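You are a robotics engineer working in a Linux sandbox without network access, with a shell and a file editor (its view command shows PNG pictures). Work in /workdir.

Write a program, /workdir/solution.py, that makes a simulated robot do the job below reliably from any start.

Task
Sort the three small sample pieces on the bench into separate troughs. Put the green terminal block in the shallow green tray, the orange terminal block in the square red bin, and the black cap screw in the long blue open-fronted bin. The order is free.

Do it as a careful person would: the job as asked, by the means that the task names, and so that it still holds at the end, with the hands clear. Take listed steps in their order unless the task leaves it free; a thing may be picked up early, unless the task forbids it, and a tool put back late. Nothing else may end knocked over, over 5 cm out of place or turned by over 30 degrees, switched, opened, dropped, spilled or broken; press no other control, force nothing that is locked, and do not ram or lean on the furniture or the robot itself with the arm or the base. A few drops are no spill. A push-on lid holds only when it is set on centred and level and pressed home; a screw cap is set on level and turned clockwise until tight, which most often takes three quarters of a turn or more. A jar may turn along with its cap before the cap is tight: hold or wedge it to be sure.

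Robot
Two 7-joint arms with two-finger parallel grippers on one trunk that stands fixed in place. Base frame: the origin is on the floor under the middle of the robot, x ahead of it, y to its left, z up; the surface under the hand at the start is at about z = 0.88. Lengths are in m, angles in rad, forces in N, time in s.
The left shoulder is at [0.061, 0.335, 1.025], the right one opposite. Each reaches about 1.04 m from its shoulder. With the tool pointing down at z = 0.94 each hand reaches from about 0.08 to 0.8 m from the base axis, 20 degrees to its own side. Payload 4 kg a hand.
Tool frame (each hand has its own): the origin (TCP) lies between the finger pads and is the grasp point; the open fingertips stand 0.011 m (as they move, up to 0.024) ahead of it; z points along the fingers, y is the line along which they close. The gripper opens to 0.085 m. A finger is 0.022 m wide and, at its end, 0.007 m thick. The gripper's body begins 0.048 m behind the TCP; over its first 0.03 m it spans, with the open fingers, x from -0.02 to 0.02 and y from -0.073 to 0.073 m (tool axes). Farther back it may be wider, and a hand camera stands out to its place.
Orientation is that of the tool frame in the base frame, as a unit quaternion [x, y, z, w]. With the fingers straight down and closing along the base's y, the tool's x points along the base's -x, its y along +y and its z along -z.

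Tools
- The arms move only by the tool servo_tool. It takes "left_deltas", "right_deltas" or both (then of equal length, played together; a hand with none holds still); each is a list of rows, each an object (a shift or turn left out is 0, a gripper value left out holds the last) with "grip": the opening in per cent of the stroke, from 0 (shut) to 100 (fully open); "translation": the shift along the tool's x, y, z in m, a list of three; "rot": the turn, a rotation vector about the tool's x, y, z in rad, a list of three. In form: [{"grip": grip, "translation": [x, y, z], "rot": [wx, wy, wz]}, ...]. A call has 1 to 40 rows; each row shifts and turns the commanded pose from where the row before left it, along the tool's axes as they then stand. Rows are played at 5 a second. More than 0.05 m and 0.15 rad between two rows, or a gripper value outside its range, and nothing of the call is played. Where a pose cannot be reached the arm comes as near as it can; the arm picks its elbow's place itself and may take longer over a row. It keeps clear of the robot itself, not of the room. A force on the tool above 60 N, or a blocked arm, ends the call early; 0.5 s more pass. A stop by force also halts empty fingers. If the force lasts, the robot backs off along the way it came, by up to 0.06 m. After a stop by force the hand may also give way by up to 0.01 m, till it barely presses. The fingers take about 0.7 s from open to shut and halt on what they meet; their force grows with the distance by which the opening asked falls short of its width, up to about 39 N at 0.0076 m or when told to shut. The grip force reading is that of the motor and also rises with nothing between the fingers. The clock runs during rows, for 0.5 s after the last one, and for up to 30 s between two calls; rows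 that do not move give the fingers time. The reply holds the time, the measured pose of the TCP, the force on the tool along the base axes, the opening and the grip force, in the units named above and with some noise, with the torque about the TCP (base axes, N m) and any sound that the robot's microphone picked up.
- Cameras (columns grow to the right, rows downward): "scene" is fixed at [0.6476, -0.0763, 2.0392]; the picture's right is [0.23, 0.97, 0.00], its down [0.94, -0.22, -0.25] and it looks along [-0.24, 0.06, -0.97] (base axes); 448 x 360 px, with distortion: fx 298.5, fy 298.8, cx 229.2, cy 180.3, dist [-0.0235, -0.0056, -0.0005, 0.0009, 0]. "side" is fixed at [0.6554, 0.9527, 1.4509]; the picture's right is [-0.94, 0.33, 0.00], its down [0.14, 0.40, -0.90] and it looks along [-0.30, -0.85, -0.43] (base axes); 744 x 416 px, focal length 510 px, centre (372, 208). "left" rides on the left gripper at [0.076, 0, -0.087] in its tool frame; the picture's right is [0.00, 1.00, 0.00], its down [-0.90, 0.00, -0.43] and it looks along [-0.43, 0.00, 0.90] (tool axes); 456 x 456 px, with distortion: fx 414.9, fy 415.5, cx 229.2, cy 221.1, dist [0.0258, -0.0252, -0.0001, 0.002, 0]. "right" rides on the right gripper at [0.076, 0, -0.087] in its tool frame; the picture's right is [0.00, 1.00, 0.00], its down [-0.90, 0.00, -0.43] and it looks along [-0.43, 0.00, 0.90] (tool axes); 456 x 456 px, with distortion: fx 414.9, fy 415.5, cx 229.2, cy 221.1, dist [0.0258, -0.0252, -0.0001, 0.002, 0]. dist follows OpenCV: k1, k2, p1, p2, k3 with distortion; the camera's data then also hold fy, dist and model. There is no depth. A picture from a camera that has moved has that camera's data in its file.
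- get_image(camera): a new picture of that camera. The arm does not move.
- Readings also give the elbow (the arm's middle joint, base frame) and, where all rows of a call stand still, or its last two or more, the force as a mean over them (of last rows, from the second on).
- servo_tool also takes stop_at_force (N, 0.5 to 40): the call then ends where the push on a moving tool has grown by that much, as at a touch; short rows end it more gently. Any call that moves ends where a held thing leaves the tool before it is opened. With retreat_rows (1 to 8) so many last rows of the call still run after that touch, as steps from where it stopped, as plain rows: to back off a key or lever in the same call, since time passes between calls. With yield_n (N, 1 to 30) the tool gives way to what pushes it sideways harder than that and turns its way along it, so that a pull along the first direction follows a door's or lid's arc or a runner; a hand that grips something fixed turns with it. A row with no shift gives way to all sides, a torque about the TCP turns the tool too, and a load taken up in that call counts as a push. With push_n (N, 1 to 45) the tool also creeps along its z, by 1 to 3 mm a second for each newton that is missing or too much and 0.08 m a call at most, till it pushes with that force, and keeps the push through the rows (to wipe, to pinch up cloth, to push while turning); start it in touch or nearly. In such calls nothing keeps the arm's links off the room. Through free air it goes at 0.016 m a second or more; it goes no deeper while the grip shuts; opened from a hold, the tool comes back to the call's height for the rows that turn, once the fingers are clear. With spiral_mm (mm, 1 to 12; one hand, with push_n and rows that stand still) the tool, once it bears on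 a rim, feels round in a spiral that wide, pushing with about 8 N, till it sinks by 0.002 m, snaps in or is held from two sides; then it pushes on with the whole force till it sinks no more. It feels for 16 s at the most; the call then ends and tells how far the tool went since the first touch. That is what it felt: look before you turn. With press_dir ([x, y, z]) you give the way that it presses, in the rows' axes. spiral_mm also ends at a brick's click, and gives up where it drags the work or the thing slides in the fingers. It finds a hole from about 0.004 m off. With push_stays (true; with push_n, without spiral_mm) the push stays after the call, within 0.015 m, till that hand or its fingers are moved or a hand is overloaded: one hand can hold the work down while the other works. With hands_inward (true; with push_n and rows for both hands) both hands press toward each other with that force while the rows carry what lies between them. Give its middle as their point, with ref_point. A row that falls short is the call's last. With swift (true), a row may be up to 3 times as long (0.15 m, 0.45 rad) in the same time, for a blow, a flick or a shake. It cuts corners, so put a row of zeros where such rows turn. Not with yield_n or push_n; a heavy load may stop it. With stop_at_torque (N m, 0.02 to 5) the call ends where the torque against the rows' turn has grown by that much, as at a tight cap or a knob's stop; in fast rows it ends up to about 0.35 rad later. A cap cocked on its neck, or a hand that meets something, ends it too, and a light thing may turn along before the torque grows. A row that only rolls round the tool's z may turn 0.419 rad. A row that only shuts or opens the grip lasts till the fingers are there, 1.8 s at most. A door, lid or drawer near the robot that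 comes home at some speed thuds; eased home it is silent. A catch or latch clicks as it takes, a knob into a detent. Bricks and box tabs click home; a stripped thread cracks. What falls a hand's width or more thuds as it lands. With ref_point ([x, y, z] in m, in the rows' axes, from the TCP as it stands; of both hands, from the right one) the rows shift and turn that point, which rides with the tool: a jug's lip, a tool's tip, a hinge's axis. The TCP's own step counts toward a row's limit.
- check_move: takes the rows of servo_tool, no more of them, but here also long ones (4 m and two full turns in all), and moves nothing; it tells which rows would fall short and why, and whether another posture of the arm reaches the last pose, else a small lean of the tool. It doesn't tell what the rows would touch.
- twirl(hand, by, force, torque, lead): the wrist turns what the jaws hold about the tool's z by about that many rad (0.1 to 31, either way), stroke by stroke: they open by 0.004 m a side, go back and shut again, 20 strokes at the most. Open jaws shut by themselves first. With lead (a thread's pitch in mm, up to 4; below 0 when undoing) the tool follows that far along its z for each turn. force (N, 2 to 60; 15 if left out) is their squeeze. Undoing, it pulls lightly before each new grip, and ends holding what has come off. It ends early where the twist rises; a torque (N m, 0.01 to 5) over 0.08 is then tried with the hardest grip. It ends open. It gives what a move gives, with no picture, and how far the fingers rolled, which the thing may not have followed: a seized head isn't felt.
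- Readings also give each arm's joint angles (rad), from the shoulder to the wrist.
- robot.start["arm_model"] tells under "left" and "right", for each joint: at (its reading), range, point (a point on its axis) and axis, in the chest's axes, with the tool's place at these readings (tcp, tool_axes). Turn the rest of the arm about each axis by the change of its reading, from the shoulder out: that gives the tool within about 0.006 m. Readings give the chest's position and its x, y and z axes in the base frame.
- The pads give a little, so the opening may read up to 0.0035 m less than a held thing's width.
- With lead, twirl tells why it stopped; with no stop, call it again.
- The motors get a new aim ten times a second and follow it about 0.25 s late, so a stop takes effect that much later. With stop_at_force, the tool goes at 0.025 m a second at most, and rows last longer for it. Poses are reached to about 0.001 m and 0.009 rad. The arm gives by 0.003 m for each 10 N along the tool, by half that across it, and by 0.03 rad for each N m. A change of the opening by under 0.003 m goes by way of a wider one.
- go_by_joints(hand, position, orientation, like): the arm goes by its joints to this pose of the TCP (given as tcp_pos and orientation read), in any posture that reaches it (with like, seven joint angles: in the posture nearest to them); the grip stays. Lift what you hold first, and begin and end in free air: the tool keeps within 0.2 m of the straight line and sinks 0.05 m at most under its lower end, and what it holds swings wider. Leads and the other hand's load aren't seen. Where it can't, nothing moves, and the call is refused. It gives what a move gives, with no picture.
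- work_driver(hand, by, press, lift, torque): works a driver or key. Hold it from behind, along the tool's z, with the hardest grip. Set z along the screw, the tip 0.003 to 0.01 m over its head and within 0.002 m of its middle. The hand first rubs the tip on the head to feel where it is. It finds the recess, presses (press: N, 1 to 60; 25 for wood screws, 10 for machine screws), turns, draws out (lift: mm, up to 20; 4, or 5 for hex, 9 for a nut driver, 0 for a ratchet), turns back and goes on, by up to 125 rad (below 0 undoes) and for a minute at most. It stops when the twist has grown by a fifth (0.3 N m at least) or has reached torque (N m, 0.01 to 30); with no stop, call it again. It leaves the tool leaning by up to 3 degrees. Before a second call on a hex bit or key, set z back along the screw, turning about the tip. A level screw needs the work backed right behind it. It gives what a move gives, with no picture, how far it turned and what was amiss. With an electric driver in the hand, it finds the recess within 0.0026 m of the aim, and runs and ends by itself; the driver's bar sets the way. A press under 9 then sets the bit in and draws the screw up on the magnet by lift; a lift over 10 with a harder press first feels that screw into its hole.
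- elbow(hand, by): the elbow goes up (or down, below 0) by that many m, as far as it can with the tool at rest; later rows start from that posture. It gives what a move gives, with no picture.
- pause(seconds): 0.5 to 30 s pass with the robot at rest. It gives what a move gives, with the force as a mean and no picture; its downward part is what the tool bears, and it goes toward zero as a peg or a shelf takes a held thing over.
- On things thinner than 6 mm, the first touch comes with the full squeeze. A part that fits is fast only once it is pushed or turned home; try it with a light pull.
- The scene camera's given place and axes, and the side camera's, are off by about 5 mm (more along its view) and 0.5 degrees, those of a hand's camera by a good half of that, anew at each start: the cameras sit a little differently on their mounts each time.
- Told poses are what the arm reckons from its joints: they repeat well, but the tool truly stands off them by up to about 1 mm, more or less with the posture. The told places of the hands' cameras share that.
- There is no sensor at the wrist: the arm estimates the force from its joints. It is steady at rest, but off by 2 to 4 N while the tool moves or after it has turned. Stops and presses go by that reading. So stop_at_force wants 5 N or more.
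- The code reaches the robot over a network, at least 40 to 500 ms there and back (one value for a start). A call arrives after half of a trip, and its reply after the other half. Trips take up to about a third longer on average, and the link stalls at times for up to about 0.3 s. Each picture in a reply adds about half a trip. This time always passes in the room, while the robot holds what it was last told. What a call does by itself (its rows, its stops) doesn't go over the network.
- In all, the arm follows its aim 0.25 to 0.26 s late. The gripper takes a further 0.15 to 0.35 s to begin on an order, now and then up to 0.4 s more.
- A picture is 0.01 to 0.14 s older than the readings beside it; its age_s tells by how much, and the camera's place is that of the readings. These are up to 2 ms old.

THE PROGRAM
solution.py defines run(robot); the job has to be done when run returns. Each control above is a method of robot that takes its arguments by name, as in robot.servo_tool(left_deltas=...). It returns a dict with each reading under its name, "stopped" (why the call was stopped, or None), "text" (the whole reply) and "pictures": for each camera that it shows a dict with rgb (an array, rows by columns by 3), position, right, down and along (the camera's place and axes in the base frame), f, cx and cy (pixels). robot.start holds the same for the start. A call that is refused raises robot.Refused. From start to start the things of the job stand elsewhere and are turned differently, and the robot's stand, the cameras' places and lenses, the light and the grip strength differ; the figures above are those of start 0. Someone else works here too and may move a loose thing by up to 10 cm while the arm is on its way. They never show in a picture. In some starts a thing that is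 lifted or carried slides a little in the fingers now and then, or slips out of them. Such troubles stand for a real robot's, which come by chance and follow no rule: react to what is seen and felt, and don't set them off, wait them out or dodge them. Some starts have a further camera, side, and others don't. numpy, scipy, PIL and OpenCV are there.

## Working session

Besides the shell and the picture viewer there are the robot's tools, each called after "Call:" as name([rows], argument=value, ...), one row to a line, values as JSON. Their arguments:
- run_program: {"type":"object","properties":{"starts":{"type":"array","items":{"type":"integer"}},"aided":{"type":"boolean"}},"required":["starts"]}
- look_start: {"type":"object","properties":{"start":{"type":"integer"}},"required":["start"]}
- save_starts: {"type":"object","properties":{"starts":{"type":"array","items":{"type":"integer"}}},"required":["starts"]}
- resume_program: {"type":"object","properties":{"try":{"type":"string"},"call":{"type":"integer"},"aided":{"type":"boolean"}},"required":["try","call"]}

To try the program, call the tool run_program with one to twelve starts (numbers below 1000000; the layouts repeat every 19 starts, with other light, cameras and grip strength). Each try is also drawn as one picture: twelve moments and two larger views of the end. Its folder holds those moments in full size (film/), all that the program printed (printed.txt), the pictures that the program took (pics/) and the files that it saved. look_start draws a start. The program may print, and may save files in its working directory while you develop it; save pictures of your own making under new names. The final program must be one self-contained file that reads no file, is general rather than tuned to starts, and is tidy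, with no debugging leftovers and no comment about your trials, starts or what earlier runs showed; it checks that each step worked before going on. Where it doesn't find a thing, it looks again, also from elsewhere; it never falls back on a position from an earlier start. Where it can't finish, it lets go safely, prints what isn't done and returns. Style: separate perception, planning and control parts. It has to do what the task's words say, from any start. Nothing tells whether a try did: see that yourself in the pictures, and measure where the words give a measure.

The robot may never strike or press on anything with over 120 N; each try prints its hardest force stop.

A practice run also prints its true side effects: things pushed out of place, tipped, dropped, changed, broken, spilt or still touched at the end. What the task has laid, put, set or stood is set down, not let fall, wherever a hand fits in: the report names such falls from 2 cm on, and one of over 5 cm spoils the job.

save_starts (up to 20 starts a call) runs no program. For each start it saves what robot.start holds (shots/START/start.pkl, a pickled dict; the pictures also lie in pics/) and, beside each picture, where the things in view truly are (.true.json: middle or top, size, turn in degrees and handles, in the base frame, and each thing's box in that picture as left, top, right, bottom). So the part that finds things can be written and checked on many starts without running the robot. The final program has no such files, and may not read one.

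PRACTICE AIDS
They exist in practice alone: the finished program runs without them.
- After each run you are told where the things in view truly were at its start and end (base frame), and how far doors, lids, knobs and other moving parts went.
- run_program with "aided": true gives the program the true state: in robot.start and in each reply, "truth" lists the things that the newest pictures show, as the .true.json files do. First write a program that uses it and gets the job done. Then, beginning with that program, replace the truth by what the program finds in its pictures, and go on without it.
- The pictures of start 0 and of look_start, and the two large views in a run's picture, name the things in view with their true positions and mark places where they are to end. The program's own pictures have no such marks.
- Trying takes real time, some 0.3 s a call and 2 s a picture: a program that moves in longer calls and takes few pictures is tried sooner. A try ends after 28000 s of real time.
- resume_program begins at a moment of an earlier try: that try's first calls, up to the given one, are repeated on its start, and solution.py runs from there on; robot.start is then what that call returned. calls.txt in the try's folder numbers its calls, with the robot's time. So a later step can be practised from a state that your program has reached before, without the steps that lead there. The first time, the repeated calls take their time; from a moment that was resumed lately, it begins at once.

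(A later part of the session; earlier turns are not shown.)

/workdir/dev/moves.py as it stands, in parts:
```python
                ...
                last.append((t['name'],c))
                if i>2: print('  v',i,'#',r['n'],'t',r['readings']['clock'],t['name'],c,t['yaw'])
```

Call:
run_program(starts=[21,24,28,29,30,32,33,35,36,37,27,25], aided=true)

```text
start 21: the program ran to its end; ended at 166 s after 87 calls; force stops 0; side effects: none; picture: runs/009_start21/film.png
truly, at the start (base frame, m): terminal block middle [0.439, 0.027, 0.893], turned 92.0 degrees; green pass tray middle [0.612, 0.038, 0.902], turned -87.0 degrees; terminal block middle [0.422, -0.183, 0.893], turned -9.0 degrees; red reject bin middle [0.585, -0.321, 0.92], turned 177.0 degrees; cap screw middle [0.397, -0.112, 0.886], turned 37.0 degrees; screw bin middle [0.568, 0.456, 0.942], turned 168.0 degrees
truly, at the end (base frame, m): terminal block middle [0.612, 0.038, 0.897], turned 93.0 degrees; green pass tray middle [0.612, 0.038, 0.902], turned -87.0 degrees; terminal block middle [0.585, -0.322, 0.897], turned -4.0 degrees; red reject bin middle [0.585, -0.321, 0.92], turned 177.0 degrees; cap screw middle [0.564, 0.434, 0.889], turned 79.0 degrees; screw bin middle [0.568, 0.456, 0.942], turned 168.0 degrees
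truly, parts that move: top drawer slides from 0 (shut) to 420 (open) mm: 0 at the start, 0 to 0 on the way, 0 at the end; middle drawer slides from 0 (shut) to 420 (open) mm: 0 at the start, 0 to 0 on the way, 0 at the end; parts scale tare button slides from 0 (shut) to 2 (open) mm: -0 at the start, -0 to -0 on the way, -0 at the end; zero button slides from 0 (shut) to 4 (open) mm: -0 at the start, -0 to -0 on the way, -0 at the end; home button slides from 0 (shut) to 4 (open) mm: -0 at the start, -0 to -0 on the way, -0 at the end; shuttle button slides from 0 (shut) to 4 (open) mm: -0 at the start, -0 to -0 on the way, -0 at the end; emergency stop slides from 0 (shut) to 9 (open) mm: 0 at the start, 0 to 0 on the way, 0 at the end; test fixture clamp pad slides from 0 (shut) to 3 (open) mm: -0 at the start, -0 to -0 on the way, -0 at the end
green terminal block is in the green tray
orange terminal block is in the red bin
black cap screw is in the blue bin
cpu 7 s

start 24: the program ran to its end; ended at 171 s after 100 calls; force stops 0; side effects: none; picture: runs/009_start24/film.png
truly, at the start (base frame, m): terminal block middle [0.488, 0.029, 0.893], turned 123.0 degrees; green pass tray middle [0.659, 0.069, 0.902], turned 87.0 degrees; terminal block middle [0.409, -0.251, 0.893], turned -172.0 degrees; red reject bin middle [0.645, -0.263, 0.92], turned 1.0 degrees; cap screw middle [0.346, -0.052, 0.886], turned 105.0 degrees; screw bin middle [0.459, 0.351, 0.942], turned -66.0 degrees
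truly, at the end (base frame, m): terminal block middle [0.66, 0.07, 0.897], turned 177.0 degrees; green pass tray middle [0.659, 0.069, 0.902], turned 87.0 degrees; terminal block middle [0.645, -0.263, 0.897], turned -179.0 degrees; red reject bin middle [0.645, -0.263, 0.92], turned 1.0 degrees; cap screw middle [0.432, 0.338, 0.889], turned -157.0 degrees; screw bin middle [0.459, 0.351, 0.942], turned -66.0 degrees
truly, parts that move: top drawer slides from 0 (shut) to 420 (open) mm: 0 at the start, 0 to 0 on the way, 0 at the end; parts scale tare button slides from 0 (shut) to 2 (open) mm: -0 at the start, -0 to -0 on the way, -0 at the end; degreaser spray bottle trigger turns from 0 (shut) to 20 (open) degrees: -0 at the start, -0 to -0 on the way, -0 at the end; zero button slides from 0 (shut) to 4 (open) mm: -0 at the start, -0 to -0 on the way, -0 at the end; middle drawer slides from 0 (shut) to 420 (open) mm: 0 at the start, 0 to 0 on the way, 0 at the end; test fixture clamp turns from 90 (shut) to 0 (open) degrees: 0 at the start, 0 to 0 on the way, 0 at the end; home button slides from 0 (shut) to 4 (open) mm: -0 at the start, -0 to -0 on the way, -0 at the end; shuttle button slides from 0 (shut) to 4 (open) mm: -0 at the start, -0 to -0 on the way, -0 at the end
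green terminal block: the fingers shut to 0.000 m, which isn't its width
green terminal block is in the green tray
orange terminal block is in the red bin
black cap screw is in the blue bin
cpu 8 s

start 28: the program ran to its end; ended at 155 s after 87 calls; force stops 0; side effects: none; picture: runs/009_start28/film.png
truly, at the start (base frame, m): terminal block middle [0.337, -0.01, 0.893], turned -54.0 degrees; green pass tray middle [0.606, 0.021, 0.902], turned 128.0 degrees; terminal block middle [0.307, 0.071, 0.893], turned -178.0 degrees; red reject bin middle [0.598, -0.258, 0.92], turned -174.0 degrees; cap screw middle [0.4, -0.196, 0.886], turned -169.0 degrees; screw bin middle [0.53, 0.494, 0.942], turned 4.0 degrees
truly, at the end (base frame, m): terminal block middle [0.606, 0.021, 0.897], turned -52.0 degrees; green pass tray middle [0.606, 0.021, 0.902], turned 128.0 degrees; terminal block middle [0.598, -0.259, 0.897], turned 96.0 degrees; red reject bin middle [0.598, -0.258, 0.92], turned -174.0 degrees; cap screw middle [0.509, 0.471, 0.89], turned -102.0 degrees; screw bin middle [0.53, 0.494, 0.942], turned 4.0 degrees
truly, parts that move: top drawer slides from 0 (shut) to 420 (open) mm: 0 at the start, 0 to 0 on the way, 0 at the end; middle drawer slides from 0 (shut) to 420 (open) mm: 0 at the start, 0 to 0 on the way, 0 at the end; parts scale tare button slides from 0 (shut) to 2 (open) mm: -0 at the start, -0 to -0 on the way, -0 at the end; zero button slides from 0 (shut) to 4 (open) mm: -0 at the start, -0 to -0 on the way, -0 at the end; home button slides from 0 (shut) to 4 (open) mm: -0 at the start, -0 to -0 on the way, -0 at the end; shuttle button slides from 0 (shut) to 4 (open) mm: -0 at the start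, -0 to -0 on the way, -0 at the end; emergency stop slides from 0 (shut) to 9 (open) mm: 0 at the start, 0 to 0 on the way, 0 at the end; index button slides from 0 (shut) to 4 (open) mm: -0 at the start, -0 to -0 on the way, -0 at the end
black cap screw: it left the fingers
green terminal block is in the green tray
orange terminal block is in the red bin
black cap screw is in the blue bin
cpu 9 s

start 29: the program ran to its end; ended at 164 s after 89 calls; force stops 0; side effects: none; picture: runs/009_start29/film.png
truly, at the start (base frame, m): terminal block middle [0.412, 0.274, 0.893], turned -32.0 degrees; green pass tray middle [0.6, 0.04, 0.902], turned 4.0 degrees; terminal block middle [0.586, -0.14, 0.893], turned 126.0 degrees; red reject bin middle [0.57, -0.317, 0.92], turned -95.0 degrees; cap screw middle [0.339, 0.032, 0.886], turned 50.0 degrees; screw bin middle [0.689, 0.336, 0.942], turned -24.0 degrees
truly, at the end (base frame, m): terminal block middle [0.599, 0.039, 0.897], turned -87.0 degrees; green pass tray middle [0.6, 0.04, 0.902], turned 4.0 degrees; terminal block middle [0.57, -0.316, 0.897], turned 85.0 degrees; red reject bin middle [0.57, -0.317, 0.92], turned -95.0 degrees; cap screw middle [0.703, 0.364, 0.889], turned 65.0 degrees; screw bin middle [0.689, 0.336, 0.942], turned -24.0 degrees
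truly, parts that move: test fixture clamp pad slides from 0 (shut) to 3 (open) mm: -0 at the start, -0 to -0 on the way, -0 at the end; test fixture clamp turns from 90 (shut) to 0 (open) degrees: 0 at the start, 0 to 0 on the way, 0 at the end; zero button slides from 0 (shut) to 4 (open) mm: -0 at the start, -0 to -0 on the way, -0 at the end; parts scale tare button slides from 0 (shut) to 2 (open) mm: -0 at the start, -0 to -0 on the way, -0 at the end; home button slides from 0 (shut) to 4 (open) mm: -0 at the start, -0 to -0 on the way, -0 at the end; shuttle button slides from 0 (shut) to 4 (open) mm: -0 at the start, -0 to -0 on the way, -0 at the end; index button slides from 0 (shut) to 4 (open) mm: -0 at the start, -0 to -0 on the way, -0 at the end; emergency stop slides from 0 (shut) to 9 (open) mm: 0 at the start, 0 to 0 on the way, 0 at the end
green terminal block is in the green tray
orange terminal block is in the red bin
black cap screw is in the blue bin
cpu 8 s

start 30: the program ran to its end; ended at 178 s after 93 calls; force stops 0; side effects: none; picture: runs/009_start30/film.png
truly, at the start (base frame, m): terminal block middle [0.456, -0.012, 0.893], turned -88.0 degrees; green pass tray middle [0.73, -0.07, 0.902], turned -90.0 degrees; terminal block middle [0.594, -0.182, 0.893], turned 118.0 degrees; red reject bin middle [0.641, -0.35, 0.92], turned 147.0 degrees; cap screw middle [0.558, -0.078, 0.886], turned 112.0 degrees; screw bin middle [0.537, 0.236, 0.942], turned 7.0 degrees
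truly, at the end (base frame, m): terminal block middle [0.709, -0.097, 0.897], turned -90.0 degrees; green pass tray middle [0.73, -0.07, 0.902], turned -90.0 degrees; terminal block middle [0.67, -0.339, 0.897], turned 58.0 degrees; red reject bin middle [0.67, -0.339, 0.92], turned 147.0 degrees; cap screw middle [0.531, 0.266, 0.889], turned 97.0 degrees; screw bin middle [0.537, 0.236, 0.942], turned 7.0 degrees
truly, parts that move: top drawer slides from 0 (shut) to 420 (open) mm: 0 at the start, 0 to 0 on the way, 0 at the end; middle drawer slides from 0 (shut) to 420 (open) mm: 0 at the start, 0 to 0 on the way, 0 at the end; parts scale tare button slides from 0 (shut) to 2 (open) mm: -0 at the start, -0 to -0 on the way, -0 at the end; zero button slides from 0 (shut) to 4 (open) mm: -0 at the start, -0 to -0 on the way, -0 at the end; home button slides from 0 (shut) to 4 (open) mm: -0 at the start, -0 to -0 on the way, -0 at the end; test fixture tilting table turns from 0 (shut) to 65 (open) degrees: 0 at the start, 0 to 0 on the way, 0 at the end
green terminal block is in the green tray
orange terminal block is in the red bin
black cap screw is in the blue bin
cpu 11 s

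start 32: the program ran to its end; ended at 158 s after 90 calls; force stops 0; side effects: none; picture: runs/009_start32/film.png
truly, at the start (base frame, m): terminal block middle [0.397, 0.125, 0.893], turned 104.0 degrees; green pass tray middle [0.629, -0.02, 0.902], turned -90.0 degrees; terminal block middle [0.359, -0.115, 0.893], turned 28.0 degrees; red reject bin middle [0.512, -0.307, 0.92], turned 39.0 degrees; cap screw middle [0.5, 0.082, 0.886], turned -77.0 degrees; screw bin middle [0.523, 0.31, 0.942], turned 136.0 degrees
truly, at the end (base frame, m): terminal block middle [0.63, -0.02, 0.897], turned 90.0 degrees; green pass tray middle [0.629, -0.02, 0.902], turned -90.0 degrees; terminal block middle [0.513, -0.306, 0.897], turned 39.0 degrees; red reject bin middle [0.512, -0.307, 0.92], turned 39.0 degrees; cap screw middle [0.501, 0.288, 0.889], turned -134.0 degrees; screw bin middle [0.523, 0.31, 0.942], turned 136.0 degrees
truly, parts that move: top drawer slides from 0 (shut) to 420 (open) mm: 0 at the start, 0 to 0 on the way, 0 at the end; parts scale tare button slides from 0 (shut) to 2 (open) mm: -0 at the start, -0 to -0 on the way, -0 at the end; zero button slides from 0 (shut) to 4 (open) mm: -0 at the start, -0 to -0 on the way, -0 at the end; home button slides from 0 (shut) to 4 (open) mm: -0 at the start, -0 to -0 on the way, -0 at the end; shuttle button slides from 0 (shut) to 4 (open) mm: -0 at the start, -0 to -0 on the way, -0 at the end; emergency stop slides from 0 (shut) to 9 (open) mm: 0 at the start, 0 to 0 on the way, 0 at the end; index button slides from 0 (shut) to 4 (open) mm: -0 at the start, -0 to -0 on the way, -0 at the end; station button slides from 0 (shut) to 4 (open) mm: -0 at the start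, -0 to -0 on the way, -0 at the end
green terminal block is in the green tray
orange terminal block is in the red bin
black cap screw is in the blue bin
cpu 10 s

start 33: the program ran to its end; ended at 167 s after 83 calls; force stops 0; side effects: none; picture: runs/009_start33/film.png
truly, at the start (base frame, m): terminal block middle [0.395, 0.255, 0.893], turned -26.0 degrees; green pass tray middle [0.612, -0.059, 0.902], turned 15.0 degrees; terminal block middle [0.404, -0.333, 0.893], turned 124.0 degrees; red reject bin middle [0.557, -0.334, 0.92], turned 163.0 degrees; cap screw middle [0.438, 0.138, 0.886], turned -25.0 degrees; screw bin middle [0.674, 0.292, 0.942], turned -95.0 degrees
truly, at the end (base frame, m): terminal block middle [0.612, -0.059, 0.897], turned -75.0 degrees; green pass tray middle [0.612, -0.059, 0.902], turned 15.0 degrees; terminal block middle [0.556, -0.332, 0.897], turned 74.0 degrees; red reject bin middle [0.557, -0.334, 0.92], turned 163.0 degrees; cap screw middle [0.651, 0.292, 0.89], turned -6.0 degrees; screw bin middle [0.674, 0.292, 0.942], turned -95.0 degrees
truly, parts that move: parts scale tare button slides from 0 (shut) to 2 (open) mm: -0 at the start, -0 to -0 on the way, -0 at the end; zero button slides from 0 (shut) to 4 (open) mm: -0 at the start, -0 to -0 on the way, -0 at the end; top drawer slides from 0 (shut) to 420 (open) mm: 0 at the start, 0 to 0 on the way, 0 at the end; home button slides from 0 (shut) to 4 (open) mm: -0 at the start, -0 to -0 on the way, -0 at the end; shuttle button slides from 0 (shut) to 4 (open) mm: -0 at the start, -0 to -0 on the way, -0 at the end; index button slides from 0 (shut) to 4 (open) mm: -0 at the start, -0 to -0 on the way, -0 at the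 end; middle drawer slides from 0 (shut) to 420 (open) mm: 0 at the start, 0 to 0 on the way, 0 at the end; test fixture clamp turns from 90 (shut) to 0 (open) degrees: 0 at the start, 0 to 0 on the way, 0 at the end
green terminal block is in the green tray
orange terminal block is in the red bin
black cap screw is in the blue bin
cpu 9 s

start 35: the program ran to its end; ended at 198 s after 108 calls; force stops 0; side effects: none; picture: runs/009_start35/film.png
truly, at the start (base frame, m): terminal block middle [0.344, 0.101, 0.893], turned 143.0 degrees; green pass tray middle [0.678, 0.012, 0.902], turned 84.0 degrees; terminal block middle [0.524, -0.044, 0.893], turned 131.0 degrees; red reject bin middle [0.668, -0.313, 0.92], turned 116.0 degrees; cap screw middle [0.482, -0.111, 0.886], turned -174.0 degrees; screw bin middle [0.523, 0.336, 0.942], turned -21.0 degrees
truly, at the end (base frame, m): terminal block middle [0.658, 0.015, 0.897], turned 174.0 degrees; green pass tray middle [0.678, 0.012, 0.902], turned 84.0 degrees; terminal block middle [0.667, -0.312, 0.897], turned 116.0 degrees; red reject bin middle [0.668, -0.313, 0.92], turned 116.0 degrees; cap screw middle [0.514, 0.314, 0.889], turned 69.0 degrees; screw bin middle [0.523, 0.336, 0.942], turned -21.0 degrees
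truly, parts that move: top drawer slides from 0 (shut) to 420 (open) mm: 0 at the start, 0 to 0 on the way, 0 at the end; zero button slides from 0 (shut) to 4 (open) mm: -0 at the start, -0 to -0 on the way, -0 at the end; home button slides from 0 (shut) to 4 (open) mm: -0 at the start, -0 to -0 on the way, -0 at the end; shuttle button slides from 0 (shut) to 4 (open) mm: -0 at the start, -0 to -0 on the way, -0 at the end; index button slides from 0 (shut) to 4 (open) mm: -0 at the start, -0 to -0 on the way, -0 at the end; emergency stop slides from 0 (shut) to 9 (open) mm: 0 at the start, 0 to 0 on the way, 0 at the end; station button slides from 0 (shut) to 4 (open) mm: -0 at the start, -0 to -0 on the way, -0 at the end; lane dial turns from 0 (shut) to 120 (open) degrees: 0 at the start, 0 to 0 on the way, 0 at the end
black cap screw: the fingers shut to 0.000 m, which isn't its width
green terminal block is in the green tray
orange terminal block is in the red bin
black cap screw is in the blue bin
cpu 11 s

start 36: the program ran to its end; ended at 162 s after 92 calls; force stops 0; side effects: none; picture: runs/009_start36/film.png
truly, at the start (base frame, m): terminal block middle [0.399, -0.039, 0.893], turned -174.0 degrees; green pass tray middle [0.716, -0.085, 0.902], turned -8.0 degrees; terminal block middle [0.371, -0.247, 0.893], turned -79.0 degrees; red reject bin middle [0.677, -0.34, 0.92], turned -10.0 degrees; cap screw middle [0.501, 0.112, 0.886], turned 36.0 degrees; screw bin middle [0.676, 0.261, 0.942], turned 109.0 degrees
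truly, at the end (base frame, m): terminal block middle [0.692, -0.079, 0.897], turned 172.0 degrees; green pass tray middle [0.716, -0.085, 0.902], turned -8.0 degrees; terminal block middle [0.679, -0.334, 0.897], turned -100.0 degrees; red reject bin middle [0.677, -0.34, 0.92], turned -10.0 degrees; cap screw middle [0.646, 0.251, 0.89], turned -161.0 degrees; screw bin middle [0.676, 0.261, 0.942], turned 109.0 degrees
truly, parts that move: top drawer slides from 0 (shut) to 420 (open) mm: 0 at the start, 0 to 0 on the way, 0 at the end; middle drawer slides from 0 (shut) to 420 (open) mm: 0 at the start, 0 to 0 on the way, 0 at the end; parts scale tare button slides from 0 (shut) to 2 (open) mm: -0 at the start, -0 to -0 on the way, -0 at the end; zero button slides from 0 (shut) to 4 (open) mm: -0 at the start, -0 to -0 on the way, -0 at the end; test fixture clamp pad slides from 0 (shut) to 3 (open) mm: -0 at the start, -0 to -0 on the way, -0 at the end; test fixture clamp turns from 90 (shut) to 0 (open) degrees: 0 at the start, 0 to 0 on the way, 0 at the end; home button slides from 0 (shut) to 4 (open) mm: -0 at the start, -0 to -0 on the way, -0 at the end; shuttle button slides from 0 (shut) to 4 (open) mm: -0 at the start, -0 to -0 on the way, -0 at the end
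green terminal block is in the green tray
orange terminal block is in the red bin
black cap screw is in the blue bin
cpu 9 s

start 37: the program ran to its end; ended at 148 s after 89 calls; force stops 0; side effects: none; picture: runs/009_start37/film.png
truly, at the start (base frame, m): terminal block middle [0.401, 0.09, 0.893], turned -167.0 degrees; green pass tray middle [0.643, 0.095, 0.902], turned -174.0 degrees; terminal block middle [0.34, -0.151, 0.893], turned 174.0 degrees; red reject bin middle [0.539, -0.264, 0.92], turned -149.0 degrees; cap screw middle [0.399, 0.171, 0.886], turned 114.0 degrees; screw bin middle [0.492, 0.449, 0.942], turned -126.0 degrees
truly, at the end (base frame, m): terminal block middle [0.644, 0.093, 0.897], turned -83.0 degrees; green pass tray middle [0.643, 0.095, 0.902], turned -174.0 degrees; terminal block middle [0.54, -0.264, 0.897], turned 121.0 degrees; red reject bin middle [0.539, -0.264, 0.92], turned -149.0 degrees; cap screw middle [0.508, 0.433, 0.889], turned 147.0 degrees; screw bin middle [0.492, 0.449, 0.942], turned -126.0 degrees
truly, parts that move: top drawer slides from 0 (shut) to 420 (open) mm: 0 at the start, 0 to 0 on the way, 0 at the end; test fixture clamp turns from 90 (shut) to 0 (open) degrees: 0 at the start, 0 to 0 on the way, 0 at the end; test fixture tilting table turns from 0 (shut) to 65 (open) degrees: 0 at the start, 0 to 0 on the way, 0 at the end; test button slides from 0 (shut) to 4 (open) mm: -0 at the start, -0 to -0 on the way, -0 at the end; station button slides from 0 (shut) to 4 (open) mm: -0 at the start, -0 to -0 on the way, -0 at the end; index button slides from 0 (shut) to 4 (open) mm: -0 at the start, -0 to -0 on the way, -0 at the end; shuttle button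 slides from 0 (shut) to 4 (open) mm: -0 at the start, -0 to -0 on the way, -0 at the end; middle drawer slides from 0 (shut) to 420 (open) mm: 0 at the start, 0 to 0 on the way, 0 at the end
green terminal block is in the green tray
orange terminal block is in the red bin
black cap screw is in the blue bin
cpu 8 s

start 27: the program ran to its end; ended at 271 s after 141 calls; force stops 0; side effects: none; picture: runs/009_start27/film.png
truly, at the start (base frame, m): terminal block middle [0.473, 0.22, 0.893], turned -94.0 degrees; green pass tray middle [0.681, 0.056, 0.902], turned -79.0 degrees; terminal block middle [0.448, -0.12, 0.893], turned -40.0 degrees; red reject bin middle [0.697, -0.258, 0.92], turned -3.0 degrees; cap screw middle [0.559, -0.191, 0.886], turned -68.0 degrees; screw bin middle [0.645, 0.353, 0.942], turned -4.0 degrees
truly, at the end (base frame, m): terminal block middle [0.679, 0.056, 0.897], turned -79.0 degrees; green pass tray middle [0.681, 0.056, 0.902], turned -79.0 degrees; terminal block middle [0.696, -0.26, 0.897], turned -92.0 degrees; red reject bin middle [0.697, -0.258, 0.92], turned -3.0 degrees; cap screw middle [0.646, 0.375, 0.889], turned -94.0 degrees; screw bin middle [0.645, 0.353, 0.942], turned -4.0 degrees
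truly, parts that move: top drawer slides from 0 (shut) to 420 (open) mm: 0 at the start, 0 to 0 on the way, 0 at the end; parts scale tare button slides from 0 (shut) to 2 (open) mm: -0 at the start, -0 to -0 on the way, -0 at the end; zero button slides from 0 (shut) to 4 (open) mm: -0 at the start, -0 to -0 on the way, -0 at the end; home button slides from 0 (shut) to 4 (open) mm: -0 at the start, -0 to -0 on the way, -0 at the end; shuttle button slides from 0 (shut) to 4 (open) mm: -0 at the start, -0 to -0 on the way, -0 at the end; index button slides from 0 (shut) to 4 (open) mm: -0 at the start, -0 to -0 on the way, -0 at the end; emergency stop slides from 0 (shut) to 9 (open) mm: 0 at the start, 0 to 0 on the way, 0 at the end; station button slides from 0 (shut) to 4 (open) mm: -0 at the start, -0 to -0 on the way, -0 at the end
green terminal block: the fingers shut to 0.000 m, which isn't its width
orange terminal block: it left the fingers
green terminal block is in the green tray
orange terminal block is in the red bin
black cap screw is in the blue bin
cpu 14 s

start 25: the program ran to its end; ended at 159 s after 88 calls; force stops 0; side effects: none; picture: runs/009_start25/film.png
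truly, at the start (base frame, m): terminal block middle [0.35, 0.2, 0.893], turned 175.0 degrees; green pass tray middle [0.546, -0.003, 0.902], turned 5.0 degrees; terminal block middle [0.462, -0.303, 0.893], turned -158.0 degrees; red reject bin middle [0.636, -0.343, 0.92], turned -97.0 degrees; cap screw middle [0.373, -0.012, 0.886], turned -93.0 degrees; screw bin middle [0.741, 0.263, 0.942], turned 172.0 degrees
truly, at the end (base frame, m): terminal block middle [0.546, -0.003, 0.897], turned -175.0 degrees; green pass tray middle [0.546, -0.003, 0.902], turned 5.0 degrees; terminal block middle [0.636, -0.343, 0.897], turned 173.0 degrees; red reject bin middle [0.636, -0.343, 0.92], turned -97.0 degrees; cap screw middle [0.737, 0.233, 0.889], turned -97.0 degrees; screw bin middle [0.741, 0.263, 0.942], turned 172.0 degrees
truly, parts that move: parts scale tare button slides from 0 (shut) to 2 (open) mm: -0 at the start, -0 to -0 on the way, -0 at the end; top drawer slides from 0 (shut) to 420 (open) mm: 0 at the start, 0 to 0 on the way, 0 at the end; middle drawer slides from 0 (shut) to 420 (open) mm: 0 at the start, 0 to 0 on the way, 0 at the end; zero button slides from 0 (shut) to 4 (open) mm: -0 at the start, -0 to -0 on the way, -0 at the end; home button slides from 0 (shut) to 4 (open) mm: -0 at the start, -0 to -0 on the way, -0 at the end; shuttle button slides from 0 (shut) to 4 (open) mm: -0 at the start, -0 to -0 on the way, -0 at the end; index button slides from 0 (shut) to 4 (open) mm: -0 at the start, -0 to -0 on the way, -0 at the end; station button slides from 0 (shut) to 4 (open) mm: -0 at the start, -0 to -0 on the way, -0 at the end
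green terminal block is in the green tray
orange terminal block is in the red bin
black cap screw is in the blue bin
cpu 9 s
```

```bash
cd /workdir; cat runs/009_start30/log.txt | cut -c1-230; cat dev/moves.py; sed -i "s/t\['yaw'\]/t.get('yaw',0)/g" dev/moves.py; python3 dev/moves.py 009_start30
```

```text
   v0 #0 scene grB[7.0 10.2 0.0] reB[7.2 9.8 0.2] blB[3.7 13.8 0.3] gr[7.1 10.3 -3.8] or[7.6 9.5 -3.3] bl[7.6 10.9 0.7]
   v1 #0 left grB[-2.4 -2.2 -0.2] blB[0.3 -2.4 -0.4] gr[-3.2 -2.1 -0.9]
   v2 #0 right grB[1.2 0.8 -0.2] reB[-1.8 0.7 0.1] gr[-1.4 3.0 0.0] or[-1.6 1.3 -0.5] bl[-4.1 0.3 1.8]
   v3 #5 scene grB[1.2 0.8 -0.2] reB[-1.8 0.7 0.1] blB[0.3 -2.4 -0.4] gr[-1.4 3.0 0.0] or[-1.6 1.3 -0.5] bl[-4.1 0.3 1.8]
   v4 #8 right gr[-1.6 0.3 0.7]
   v5 #10 right gr[-0.7 0.7 0.1] bl[-2.1 1.2 0.9]
   v6 #12 right gr[0.1 0.0 3.5]
   v7 #14 right blB[1.7 2.2 0.0] gr[-1.1 -0.6 -0.4] bl[-3.1 0.4 1.4]
 calibrated right [-0.8 -0.1  0. ]
     #16 t=35.5 straighten right [ 1.14  0.56  0.91  1.1  -0.44  1.66 -2.04] -> [ 0.68  0.48 -0.01  1.08  0.01  1.58 -2.36] [0.455, -0.0094, 1.0937] None
   v8 #18 right gr[-0.4 1.2 -0.1]
   v9 #19 scene grB[1.2 0.8 -0.2] reB[-1.8 0.7 0.1] blB[1.7 2.2 0.0] or[-1.6 1.3 -0.5] bl[-3.1 0.4 1.4]
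LINED UP green terminal block (True, 'right', 0.027, 0.047, 0.0604, 0.0)
 descend #22 right to [ 0.456 -0.011  0.906] lean 0.00: height -0.2 mm; lateral [-0.   0.4] [-1.5, 0.7, 2.4] [ 0.7  0.6 -0.   1.5  0.   1.1 -2.2]
 grip #23 0.000 -> 0.0271
   v10 #26 right grB[-1.0 -0.4 0.2]
     #30 t=57.9 right stop: stopped in row 10 (right hand): the force on the tool changed by as much as was asked; the commanded pose now  [0.7087, -0.095, 0.9104] [0.3, 0.5, 0.9] w 0.0268 []
 descend #30 right to [ 0.709 -0.095  0.911] lean 0.00: height -0.3 mm; lateral [-0.4  0.5] [0.3, 0.5, 0.9] [ 0.4  1.1  0.   0.4 -0.   1.6 -1.9]
 grip #31 0.035 -> 0.0348
   v11 #34 right grB[-0.9 0.8 0.0] gr[-0.4 8.8 1.0]
   v12 #41 left grB[0.8 -1.3 0.0] or[-1.8 -1.4 0.7] bl[-2.2 -1.4 0.3]
   v13 #43 left grB[11.3 -2.2 -0.0] bl[1.0 -1.5 0.5]
   v14 #45 left or[1.1 1.4 0.2] bl[1.1 1.8 0.3]
   v15 #47 left reB[-1.6 0.3 0.2] or[-2.2 2.2 -1.0] bl[-2.3 2.0 0.4]
 calibrated left [-1.8  1.5  0. ]
   v16 #49 left bl[-0.8 0.2 0.2]
   v17 #50 scene grB[11.3 -2.2 -0.0] reB[-1.6 0.3 0.2] blB[1.7 2.2 0.0]
LINED UP black cap screw (True, 'left', 0.008, 0.028, 0.036, 0.01)
 descend #53 left to [ 0.559 -0.082  0.905] lean 0.00: height -2.3 mm; lateral [-1.7  0.1] [0.7, -0.5, 3.2] [ 0.7  0.9 -0.   0.8  0.   1.4  0.5]
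 grip #55 0.000 -> 0.0076
   v18 #59 left blB[-0.4 1.5 -0.1]
     #63 t=121.5 left stop: stopped in row 9 (left hand): the force on the tool changed by as much as was asked; the commanded pose now li [0.5316, 0.2626, 0.9078] [-0.1, 0.2, 0.5] w 0.0076 []
 descend #63 left to [0.534 0.262 0.909] lean 0.00: height -1.1 mm; lateral [-2.   0.3] [-0.1, 0.2, 0.5] [ 0.1  0.5 -0.   1.6  0.   1.   1.3]
 grip #64 0.016 -> 0.0156
   v19 #67 left bl[-0.2 0.9 0.3]
   v20 #72 right or[-1.1 -0.4 -0.6]
   v21 #73 scene grB[11.3 -2.2 -0.0] reB[-1.6 0.3 0.2] blB[-0.4 1.5 -0.1]
LINED UP orange terminal block (True, 'right', 0.027, 0.041, 0.0131, 0.67)
 descend #76 right to [ 0.591 -0.183  0.91 ] lean 0.12: height -1.0 mm; lateral [ 0.3 -0.7] [-2.4, 0.8, 2.4] [ 0.1  0.6 -0.2  1.5  0.1  1.   1.7]
 grip #77 0.000 -> 0.0271
   v22 #80 right reB[-2.1 0.4 0.5]
   v23 #82 right reB[-1.7 0.2 0.3]
     #86 t=168.0 right stop: stopped in row 8 (right hand): the force on the tool changed by as much as was asked; the commanded pose now l [0.67, -0.3389, 0.912] [-1.1, -0.2, 0.1] w 0.0268 []
 descend #86 right to [ 0.668 -0.339  0.911] lean 0.00: height 1.3 mm; lateral [ 1.7 -0.1] [-1.1, -0.2, 0.1] [-0.   0.8  0.   1.  -0.   1.3  1. ]
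 grip #87 0.035 -> 0.0352
   v24 #90 right reB[0.3 -9.9 0.3] or[-1.4 -0.0 -1.3]
   v25 #93 scene grB[11.3 -2.2 -0.0] reB[0.3 -9.9 0.3] blB[-0.4 1.5 -0.1]
green terminal block is in the green tray
orange terminal block is in the red bin
black cap screw is in the blue bin
cpu 11 s
import pickle,numpy as np,sys,glob
for d in sorted(sum([glob.glob(f'runs/{a}*') for a in sys.argv[1:]],[])):
    try: V=pickle.load(open(d+'/views.pkl','rb'))
    except Exception: continue
    last=[]; print(d)
    for i,r in enumerate(V):
        for t in r['truth'] or []:
            c=np.array(t['centre']); same=[l for l in last if l[0]==t['name']]
            if not any(np.linalg.norm(l[1]-c)<0.004 for l in same):
                last.append((t['name'],c))
                if i>2: print('  v',i,'#',r['n'],'t',r['readings']['clock'],t['name'],c,t['yaw'])
runs/009_start30
  v 8 # 18 t 37.4 top drawer [ 0.602 -0.155  0.676] 0
  v 10 # 26 t 50.4 terminal block [ 0.691 -0.103  1.061] -90.0
  v 10 # 26 t 50.4 parts scale tare button [ 0.894 -0.17   0.899] 0
  v 10 # 26 t 50.4 zero button [0.965 0.035 0.946] 0
  v 10 # 26 t 50.4 parts scale [ 0.98  -0.115  0.889] -90.0
  v 10 # 26 t 50.4 sponge [ 0.92  -0.31   0.896] 0
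  v 10 # 26 t 50.4 home button [0.965 0.089 0.946] 0
  v 11 # 34 t 62.4 terminal block [ 0.709 -0.097  0.897] -90.0
  v 18 # 59 t 112.1 cap screw [0.534 0.267 1.075] 97.0
  v 18 # 59 t 112.1 test fixture tilting table [0.843 0.563 1.01 ] 0
  v 19 # 67 t 127.3 cap screw [0.531 0.266 0.889] 97.0
  v 22 # 80 t 158.5 terminal block [ 0.64  -0.35   1.058] 58.0
  v 22 # 80 t 158.5 red reject bin [ 0.67  -0.339  0.92 ] 147.0
  v 22 # 80 t 158.5 degreaser spray bottle [ 1.041 -0.391  1.015] 110.0
  v 23 # 82 t 160.1 terminal block [ 0.669 -0.338  1.059] 58.0
  v 24 # 90 t 172.5 terminal block [ 0.67  -0.339  0.897] 58.0
```

```bash
cd /workdir && cat runs/009_start28/log.txt | cut -c1-200; echo -----; cat runs/009_start27/log.txt | cut -c1-200
```

```text
   v0 #0 scene grB[-7.0 -8.3 -0.1] reB[-6.5 -9.6 -0.7] blB[-4.5 -4.7 -0.1] gr[-7.4 -6.4 -0.5] or[-7.1 -6.1 -5.9] bl[-7.3 -7.2 0.3]
   v1 #0 left grB[4.4 -1.8 -0.1] gr[0.6 -1.4 -1.0] or[2.0 -0.1 -0.0]
   v2 #0 right grB[3.6 3.2 0.0] reB[2.4 1.1 -0.8] gr[0.6 2.9 -0.0] bl[1.1 2.0 -0.1]
   v3 #5 scene grB[3.6 3.2 0.0] reB[2.4 1.1 -0.8] blB[-4.5 -4.7 -0.1] gr[0.6 2.9 -0.0] or[2.0 -0.1 -0.0] bl[1.1 2.0 -0.1]
   v4 #8 right grB[4.7 2.0 0.5] gr[1.0 0.8 0.5] or[0.4 1.6 0.8]
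   v5 #10 right gr[0.7 -1.7 -0.4] bl[-0.4 0.0 -1.5]
   v6 #12 right gr[-1.3 -0.7 1.8] or[-1.9 -1.3 0.1]
   v7 #14 right grB[-0.4 2.7 -0.0] gr[-1.3 1.4 -0.5] or[-2.0 1.3 1.2]
 calibrated right [ 1.4 -0.8  0. ]
   v8 #16 right gr[-0.2 0.2 -0.3] or[-0.5 0.9 0.3]
   v9 #17 scene grB[-0.4 2.7 -0.0] reB[2.4 1.1 -0.8] blB[-4.5 -4.7 -0.0] bl[-0.4 0.0 -1.5]
LINED UP green terminal block (True, 'right', 0.027, 0.047, 0.0455, 0.0)
 descend #20 right to [ 0.337 -0.01   0.906] lean 0.00: height -0.5 mm; lateral [-0.5  0.3] [-2.9, -1.1, 0.9] [ 1.1  0.4  0.4  1.8 -0.2  0.9 -1.6]
 grip #21 0.000 -> 0.0269
   v10 #24 right grB[-1.0 0.3 0.1]
     #28 t=51.3 right stop: stopped in row 8 (right hand): the force on the tool changed by as much as was asked; the commanded pose now l [0.6052, 0.0217, 0.9129] [-1.0, 2.8, 1.9] w 0.0269 []
 descend #28 right to [0.605 0.021 0.911] lean 0.00: height 2.2 mm; lateral [0.2 0.4] [-1.0, 2.8, 1.9] [ 0.7  0.9  0.4  0.8 -0.3  1.4 -1.3]
 grip #29 0.035 -> 0.0353
   v11 #32 right grB[-0.8 0.4 0.0] gr[-1.9 0.6 -2.0]
   v12 #34 right or[-0.7 -0.0 0.2]
   v13 #35 scene grB[-0.8 0.4 0.0] reB[2.4 1.1 -0.8] blB[-4.5 -4.5 -0.0] bl[-0.4 0.0 -1.5]
LINED UP orange terminal block (True, 'right', 0.027, 0.047, 0.0755, 0.0)
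 descend #38 right to [0.306 0.071 0.906] lean 0.00: height 0.4 mm; lateral [-0.5 -0.6] [0.4, 0.9, 0.9] [ 1.1  0.5  0.1  1.6 -0.1  1.  -0.9]
 grip #39 0.000 -> 0.0269
   v14 #43 right reB[-0.3 0.5 -0.4]
     #47 t=82.1 right stop: stopped in row 8 (right hand): the force on the tool changed by as much as was asked; the commanded pose now l [0.598, -0.257, 0.9135] [-0.2, -0.7, -0.6] w 0.0269 []
 descend #47 right to [ 0.598 -0.257  0.911] lean 0.00: height 2.8 mm; lateral [0.3 0.5] [-0.2, -0.7, -0.6] [ 0.4  0.7  0.5  1.4 -0.4  1.2 -1.3]
 grip #48 0.035 -> 0.0353
   v15 #51 right reB[-0.2 0.8 -0.4] or[-0.3 1.2 -0.3]
     #53 t=92.5 straighten right [ 0.42  0.12  0.68  1.34 -0.08  1.7  -1.5 ] -> [-0.11  0.12  0.05  1.32 -0.01  1.7  -1.59] [0.4179, -0.3826, 1.1751] None
   v16 #58 left reB[1.7 -1.4 -1.4] bl[0.5 -0.2 -0.3]
   v17 #60 left grB[3.7 1.0 0.1] reB[-0.2 1.2 -0.7] bl[-0.9 0.7 -0.8]
   v18 #62 left bl[-1.7 -0.7 -0.7]
   v19 #64 left reB[1.9 -1.0 0.0] bl[-0.6 -1.5 -0.7]
 calibrated left [ 1.  -0.4  0. ]
   v20 #66 left bl[0.1 -0.2 -0.9]
   v21 #67 scene grB[3.7 1.0 0.1] reB[1.9 -1.0 0.0] blB[-4.5 -4.5 -0.1]
LINED UP black cap screw (True, 'left', 0.008, 0.028, 0.0253, 0.01)
 descend #70 left to [ 0.405 -0.195  0.905] lean 0.00: height -1.4 mm; lateral [-2.4 -1.2] [-0.3, 0.9, 0.7] [ 1.1  0.9  0.2  1.  -0.2  1.3 -1.1]
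 grip #72 0.000 -> 0.0080
   v22 #77 left blB[0.1 -2.4 0.3]
 grip #79 0.008 -> 0.0080
black cap screw: it left the fingers
     #81 t=144.7 straighten left [ 0.14  0.49  0.76  1.17 -0.33  1.61 -1.09] -> [-0.26  0.44  0.03  1.14 -0.02  1.57 -1.35] [0.5322, 0.4667, 1.0943] None
   v23 #83 scene grB[3.7 1.0 0.1] reB[1.9 -1.0 0.0] blB[0.1 -2.4 0.3] bl[-5.3 -8.0 0.2]
   v24 #85 left blB[0.2 -2.4 0.4] bl[-0.4 -0.9 0.5]
LINED UP black cap screw None
   v25 #87 scene grB[3.7 1.0 0.1] reB[1.9 -1.0 0.0] blB[0.2 -2.4 0.4]
green terminal block is in the green tray
orange terminal block is in the red bin
black cap screw is in the blue bin
cpu 9 s
-----
   v0 #0 scene grB[16.0 2.5 0.6] reB[18.6 3.1 0.8] blB[15.3 3.1 0.2] gr[13.3 1.3 0.8] or[15.9 1.3 -1.0] bl[16.8 1.7 -1.2]
   v1 #0 left grB[2.9 1.6 0.2] gr[0.5 2.8 2.7]
   v2 #0 right grB[3.1 -0.5 0.6] reB[1.4 -0.4 0.6] or[0.5 -1.8 -0.5] bl[-0.6 -2.3 -0.1]
   v3 #5 scene grB[3.1 -0.5 0.6] reB[1.4 -0.4 0.6] blB[15.3 3.2 0.0] gr[0.5 2.8 2.7] or[0.5 -1.8 -0.5] bl[-0.6 -2.3 -0.1]
   v4 #8 left grB[2.4 -1.1 0.6] blB[3.5 3.0 -0.0] gr[-1.4 -0.8 1.4]
   v5 #10 left blB[4.2 1.6 -0.0] gr[1.1 -1.9 2.8]
   v6 #12 left grB[2.4 -1.9 0.5] gr[2.6 -0.3 -0.8]
     #14 t=29.2 straighten left [ 0.74  0.3   0.7   1.4  -0.2   1.5  -0.58] -> [ 0.26  0.27  0.01  1.38 -0.    1.48 -0.78] [0.4732, 0.223, 1.0942] None
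   v7 #16 left blB[4.4 1.4 0.2] gr[0.1 0.9 0.6]
 calibrated left [-1.6 -0.6  0. ]
   v8 #18 left gr[-0.4 -0.9 0.3]
   v9 #19 scene grB[2.4 -1.9 0.5] reB[1.4 -0.4 0.6] blB[4.4 1.4 0.2] or[0.5 -1.8 -0.5] bl[-0.6 -2.3 -0.1]
LINED UP green terminal block (True, 'left', 0.027, 0.047, 0.0298, 0.0)
 descend #22 left to [0.473 0.219 0.906] lean 0.00: height -0.1 mm; lateral [-0.3 -0.1] [-0.5, -1.5, 1.2] [ 0.4  0.4  0.1  1.8 -0.1  0.9 -1.7]
 grip #23 0.000 -> 0.0000
 grip #24 0.047 -> 0.0475
green terminal block: the fingers shut to 0.000 m, which isn't its width
   v10 #28 scene grB[2.4 -1.9 0.5] reB[1.4 -0.4 0.6] blB[4.4 1.4 0.2] or[0.5 -1.8 -0.5] bl[-0.6 -2.3 -0.1]
   v11 #31 right reB[1.2 -1.4 0.6] or[0.1 -2.1 -0.1] bl[-0.7 -1.7 0.0]
   v12 #33 right or[-1.0 -0.6 -0.5] bl[-1.3 -1.0 0.5]
   v13 #35 right or[-0.2 0.3 0.4]
   v14 #37 right grB[1.6 3.2 0.5] or[0.6 -0.7 0.3] bl[-0.4 0.2 0.9]
 calibrated right [0.3 0.9 0. ]
     #38 t=76.0 straighten right [ 1.07  0.38  0.87  1.4  -0.29  1.5  -2.08] -> [ 0.5   0.31  0.02  1.37 -0.    1.46 -2.35] [0.4487, -0.1213, 1.0798] None
   v15 #40 right or[-0.4 -0.2 -0.9]
   v16 #41 scene grB[1.6 3.2 0.5] reB[1.2 -1.4 0.6] blB[4.4 1.4 0.2]
LINED UP orange terminal block (True, 'right', 0.027, 0.047, 0.0929, 0.0)
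 descend #44 right to [ 0.448 -0.12   0.906] lean 0.00: height 0.2 mm; lateral [ 0.1 -0.5] [-0.3, -0.7, 0.9] [ 0.3  0.5 -0.2  1.7  0.1  0.9 -1.3]
 grip #45 0.000 -> 0.0271
     #47 t=92.3 right stop: stopped in row 7 (right hand): the held thing left the tool; the commanded pose is now the measured one [0.5454, -0.1781, 1.0568] [0.1, -0.7, 1.4] w 0.0 []
 grip #48 0.008 -> 0.0079
orange terminal block: it left the fingers
   v17 #51 scene grB[1.6 3.2 0.5] reB[1.2 -1.4 0.6] blB[4.4 1.4 0.2] or[15.8 1.4 -2.5] bl[-0.4 0.2 0.9]
   v18 #54 left gr[-0.4 -0.1 0.2]
   v19 #56 left gr[-0.8 -1.1 -0.3]
   v20 #57 scene grB[1.6 3.2 0.5] reB[1.2 -1.4 0.6] blB[4.4 1.4 0.2] or[15.8 1.4 -2.5] bl[-0.4 0.2 0.9]
LINED UP green terminal block (True, 'left', 0.027, 0.047, 0.0401, 0.0)
 descend #60 left to [0.459 0.277 0.906] lean 0.00: height 0.4 mm; lateral [ 0.2 -1. ] [-1.6, -2.6, -0.1] [ 0.2  0.4  0.1  1.9 -0.   0.9 -1.4]
 grip #61 0.000 -> 0.0271
   v21 #64 left grB[-0.0 0.3 0.5]
     #68 t=130.5 left stop: stopped in row 10 (left hand): the force on the tool changed by as much as was asked; the commanded pose now l [0.6797, 0.0543, 0.9108] [0.3, 0.2, 0.6] w 0.0271 []
 descend #68 left to [0.681 0.056 0.911] lean 0.00: height 0.1 mm; lateral [-1.3 -2. ] [0.3, 0.2, 0.6] [ 0.5  1.   0.2  0.6 -0.1  1.5 -2.1]
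 grip #69 0.035 -> 0.0348
   v22 #72 left grB[-0.1 -1.4 0.5] reB[0.1 -5.0 0.1] gr[0.2 -2.1 -0.2]
   v23 #78 right or[-0.3 -0.8 0.3]
   v24 #80 right or[-0.8 -0.2 0.4]
   v25 #81 scene grB[-0.1 -1.4 0.5] reB[0.1 -5.0 0.1] blB[4.4 1.4 0.2] bl[-0.4 0.2 0.9]
LINED UP orange terminal block (True, 'right', 0.027, 0.047, 0.0649, 0.0)
 descend #84 right to [ 0.458 -0.129  0.906] lean 0.00: height -2.1 mm; lateral [-1.2  0.4] [0.0, -0.1, 1.2] [ 0.3  0.5 -0.2  1.7  0.1  1.  -1.2]
 grip #85 0.000 -> 0.0271
   v26 #88 right reB[-0.3 -0.8 0.6] bl[2.5 -2.6 0.1]
     #92 t=173.6 right stop: stopped in row 10 (right hand): the force on the tool changed by as much as was asked; the commanded pose now  [0.6962, -0.2577, 0.9083] [0.7, 0.7, -0.4] w 0.0271 []
 descend #92 right to [ 0.697 -0.259  0.911] lean 0.00: height -2.4 mm; lateral [-0.5  1.1] [0.7, 0.7, -0.4] [ 0.1  0.9  0.   0.9 -0.   1.4 -1.7]
 grip #93 0.035 -> 0.0348
   v27 #96 right grB[-4.0 0.1 0.3] reB[-0.6 -0.2 0.8] or[0.1 0.7 0.0]
   v28 #98 right reB[-1.9 -0.1 0.6] bl[-0.2 -1.7 0.6]
   v29 #99 scene grB[-4.0 0.1 0.3] reB[-1.9 -0.1 0.6] blB[4.4 1.4 0.2]
LINED UP black cap screw (False, 'right', 0.037, 0.045, 0.0128, 2.64)
 descend #102 right to [ 0.557 -0.194  0.905] lean 0.15: height -1.8 mm; lateral [0.4 0.6] [-1.1, 0.0, 5.0] [ 0.   0.6 -0.4  1.6  0.3  0.8 -0.1]
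 grip #104 0.000 -> 0.0372
   v30 #107 right 
     #110 t=209.9 right stop: stopped in row 7 (right hand): the force on the tool changed by as much as was asked; the commanded pose now l [0.5104, -0.039, 0.9047] [-0.9, 1.0, 1.3] w 0.0372 []
 descend #110 right to [ 0.51  -0.04   0.903] lean 0.00: height 1.3 mm; lateral [0.4 1. ] [-0.9, 1.0, 1.3] [ 0.4  0.7 -0.4  1.4  0.3  1.1 -0.4]
 grip #111 0.045 -> 0.0451
   v31 #114 right bl[-0.5 -1.0 0.5]
   v32 #120 left bl[0.3 -1.0 0.4]
   v33 #121 scene grB[-4.0 0.1 0.3] reB[-1.9 -0.1 0.6] blB[4.4 1.4 0.2]
LINED UP black cap screw (True, 'left', 0.008, 0.028, 0.0355, 0.0)
 descend #124 left to [ 0.509 -0.034  0.905] lean 0.00: height -1.5 mm; lateral [-1.6 -2.1] [-1.4, 1.2, 2.6] [ 0.6  0.8 -0.1  1.2  0.1  1.2  0.4]
 grip #126 0.000 -> 0.0077
   v34 #130 left blB[0.5 1.9 0.1]
     #134 t=258.4 left stop: stopped in row 9 (left hand): the force on the tool changed by as much as was asked; the commanded pose now li [0.6465, 0.3774, 0.9093] [2.0, -0.3, 1.2] w 0.0077 []
 descend #134 left to [0.647 0.38  0.909] lean 0.00: height 0.4 mm; lateral [-0.7 -2.4] [2.0, -0.3, 1.2] [-0.2  0.8 -0.2  1.2  0.1  1.2  1.6]
 grip #135 0.016 -> 0.0156
   v35 #138 left bl[0.8 -1.2 0.4]
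   v36 #141 scene grB[-4.0 0.1 0.3] reB[-1.9 -0.1 0.6] blB[0.5 1.9 0.1]
green terminal block is in the green tray
orange terminal block is in the red bin
black cap screw is in the blue bin
cpu 14 s
```

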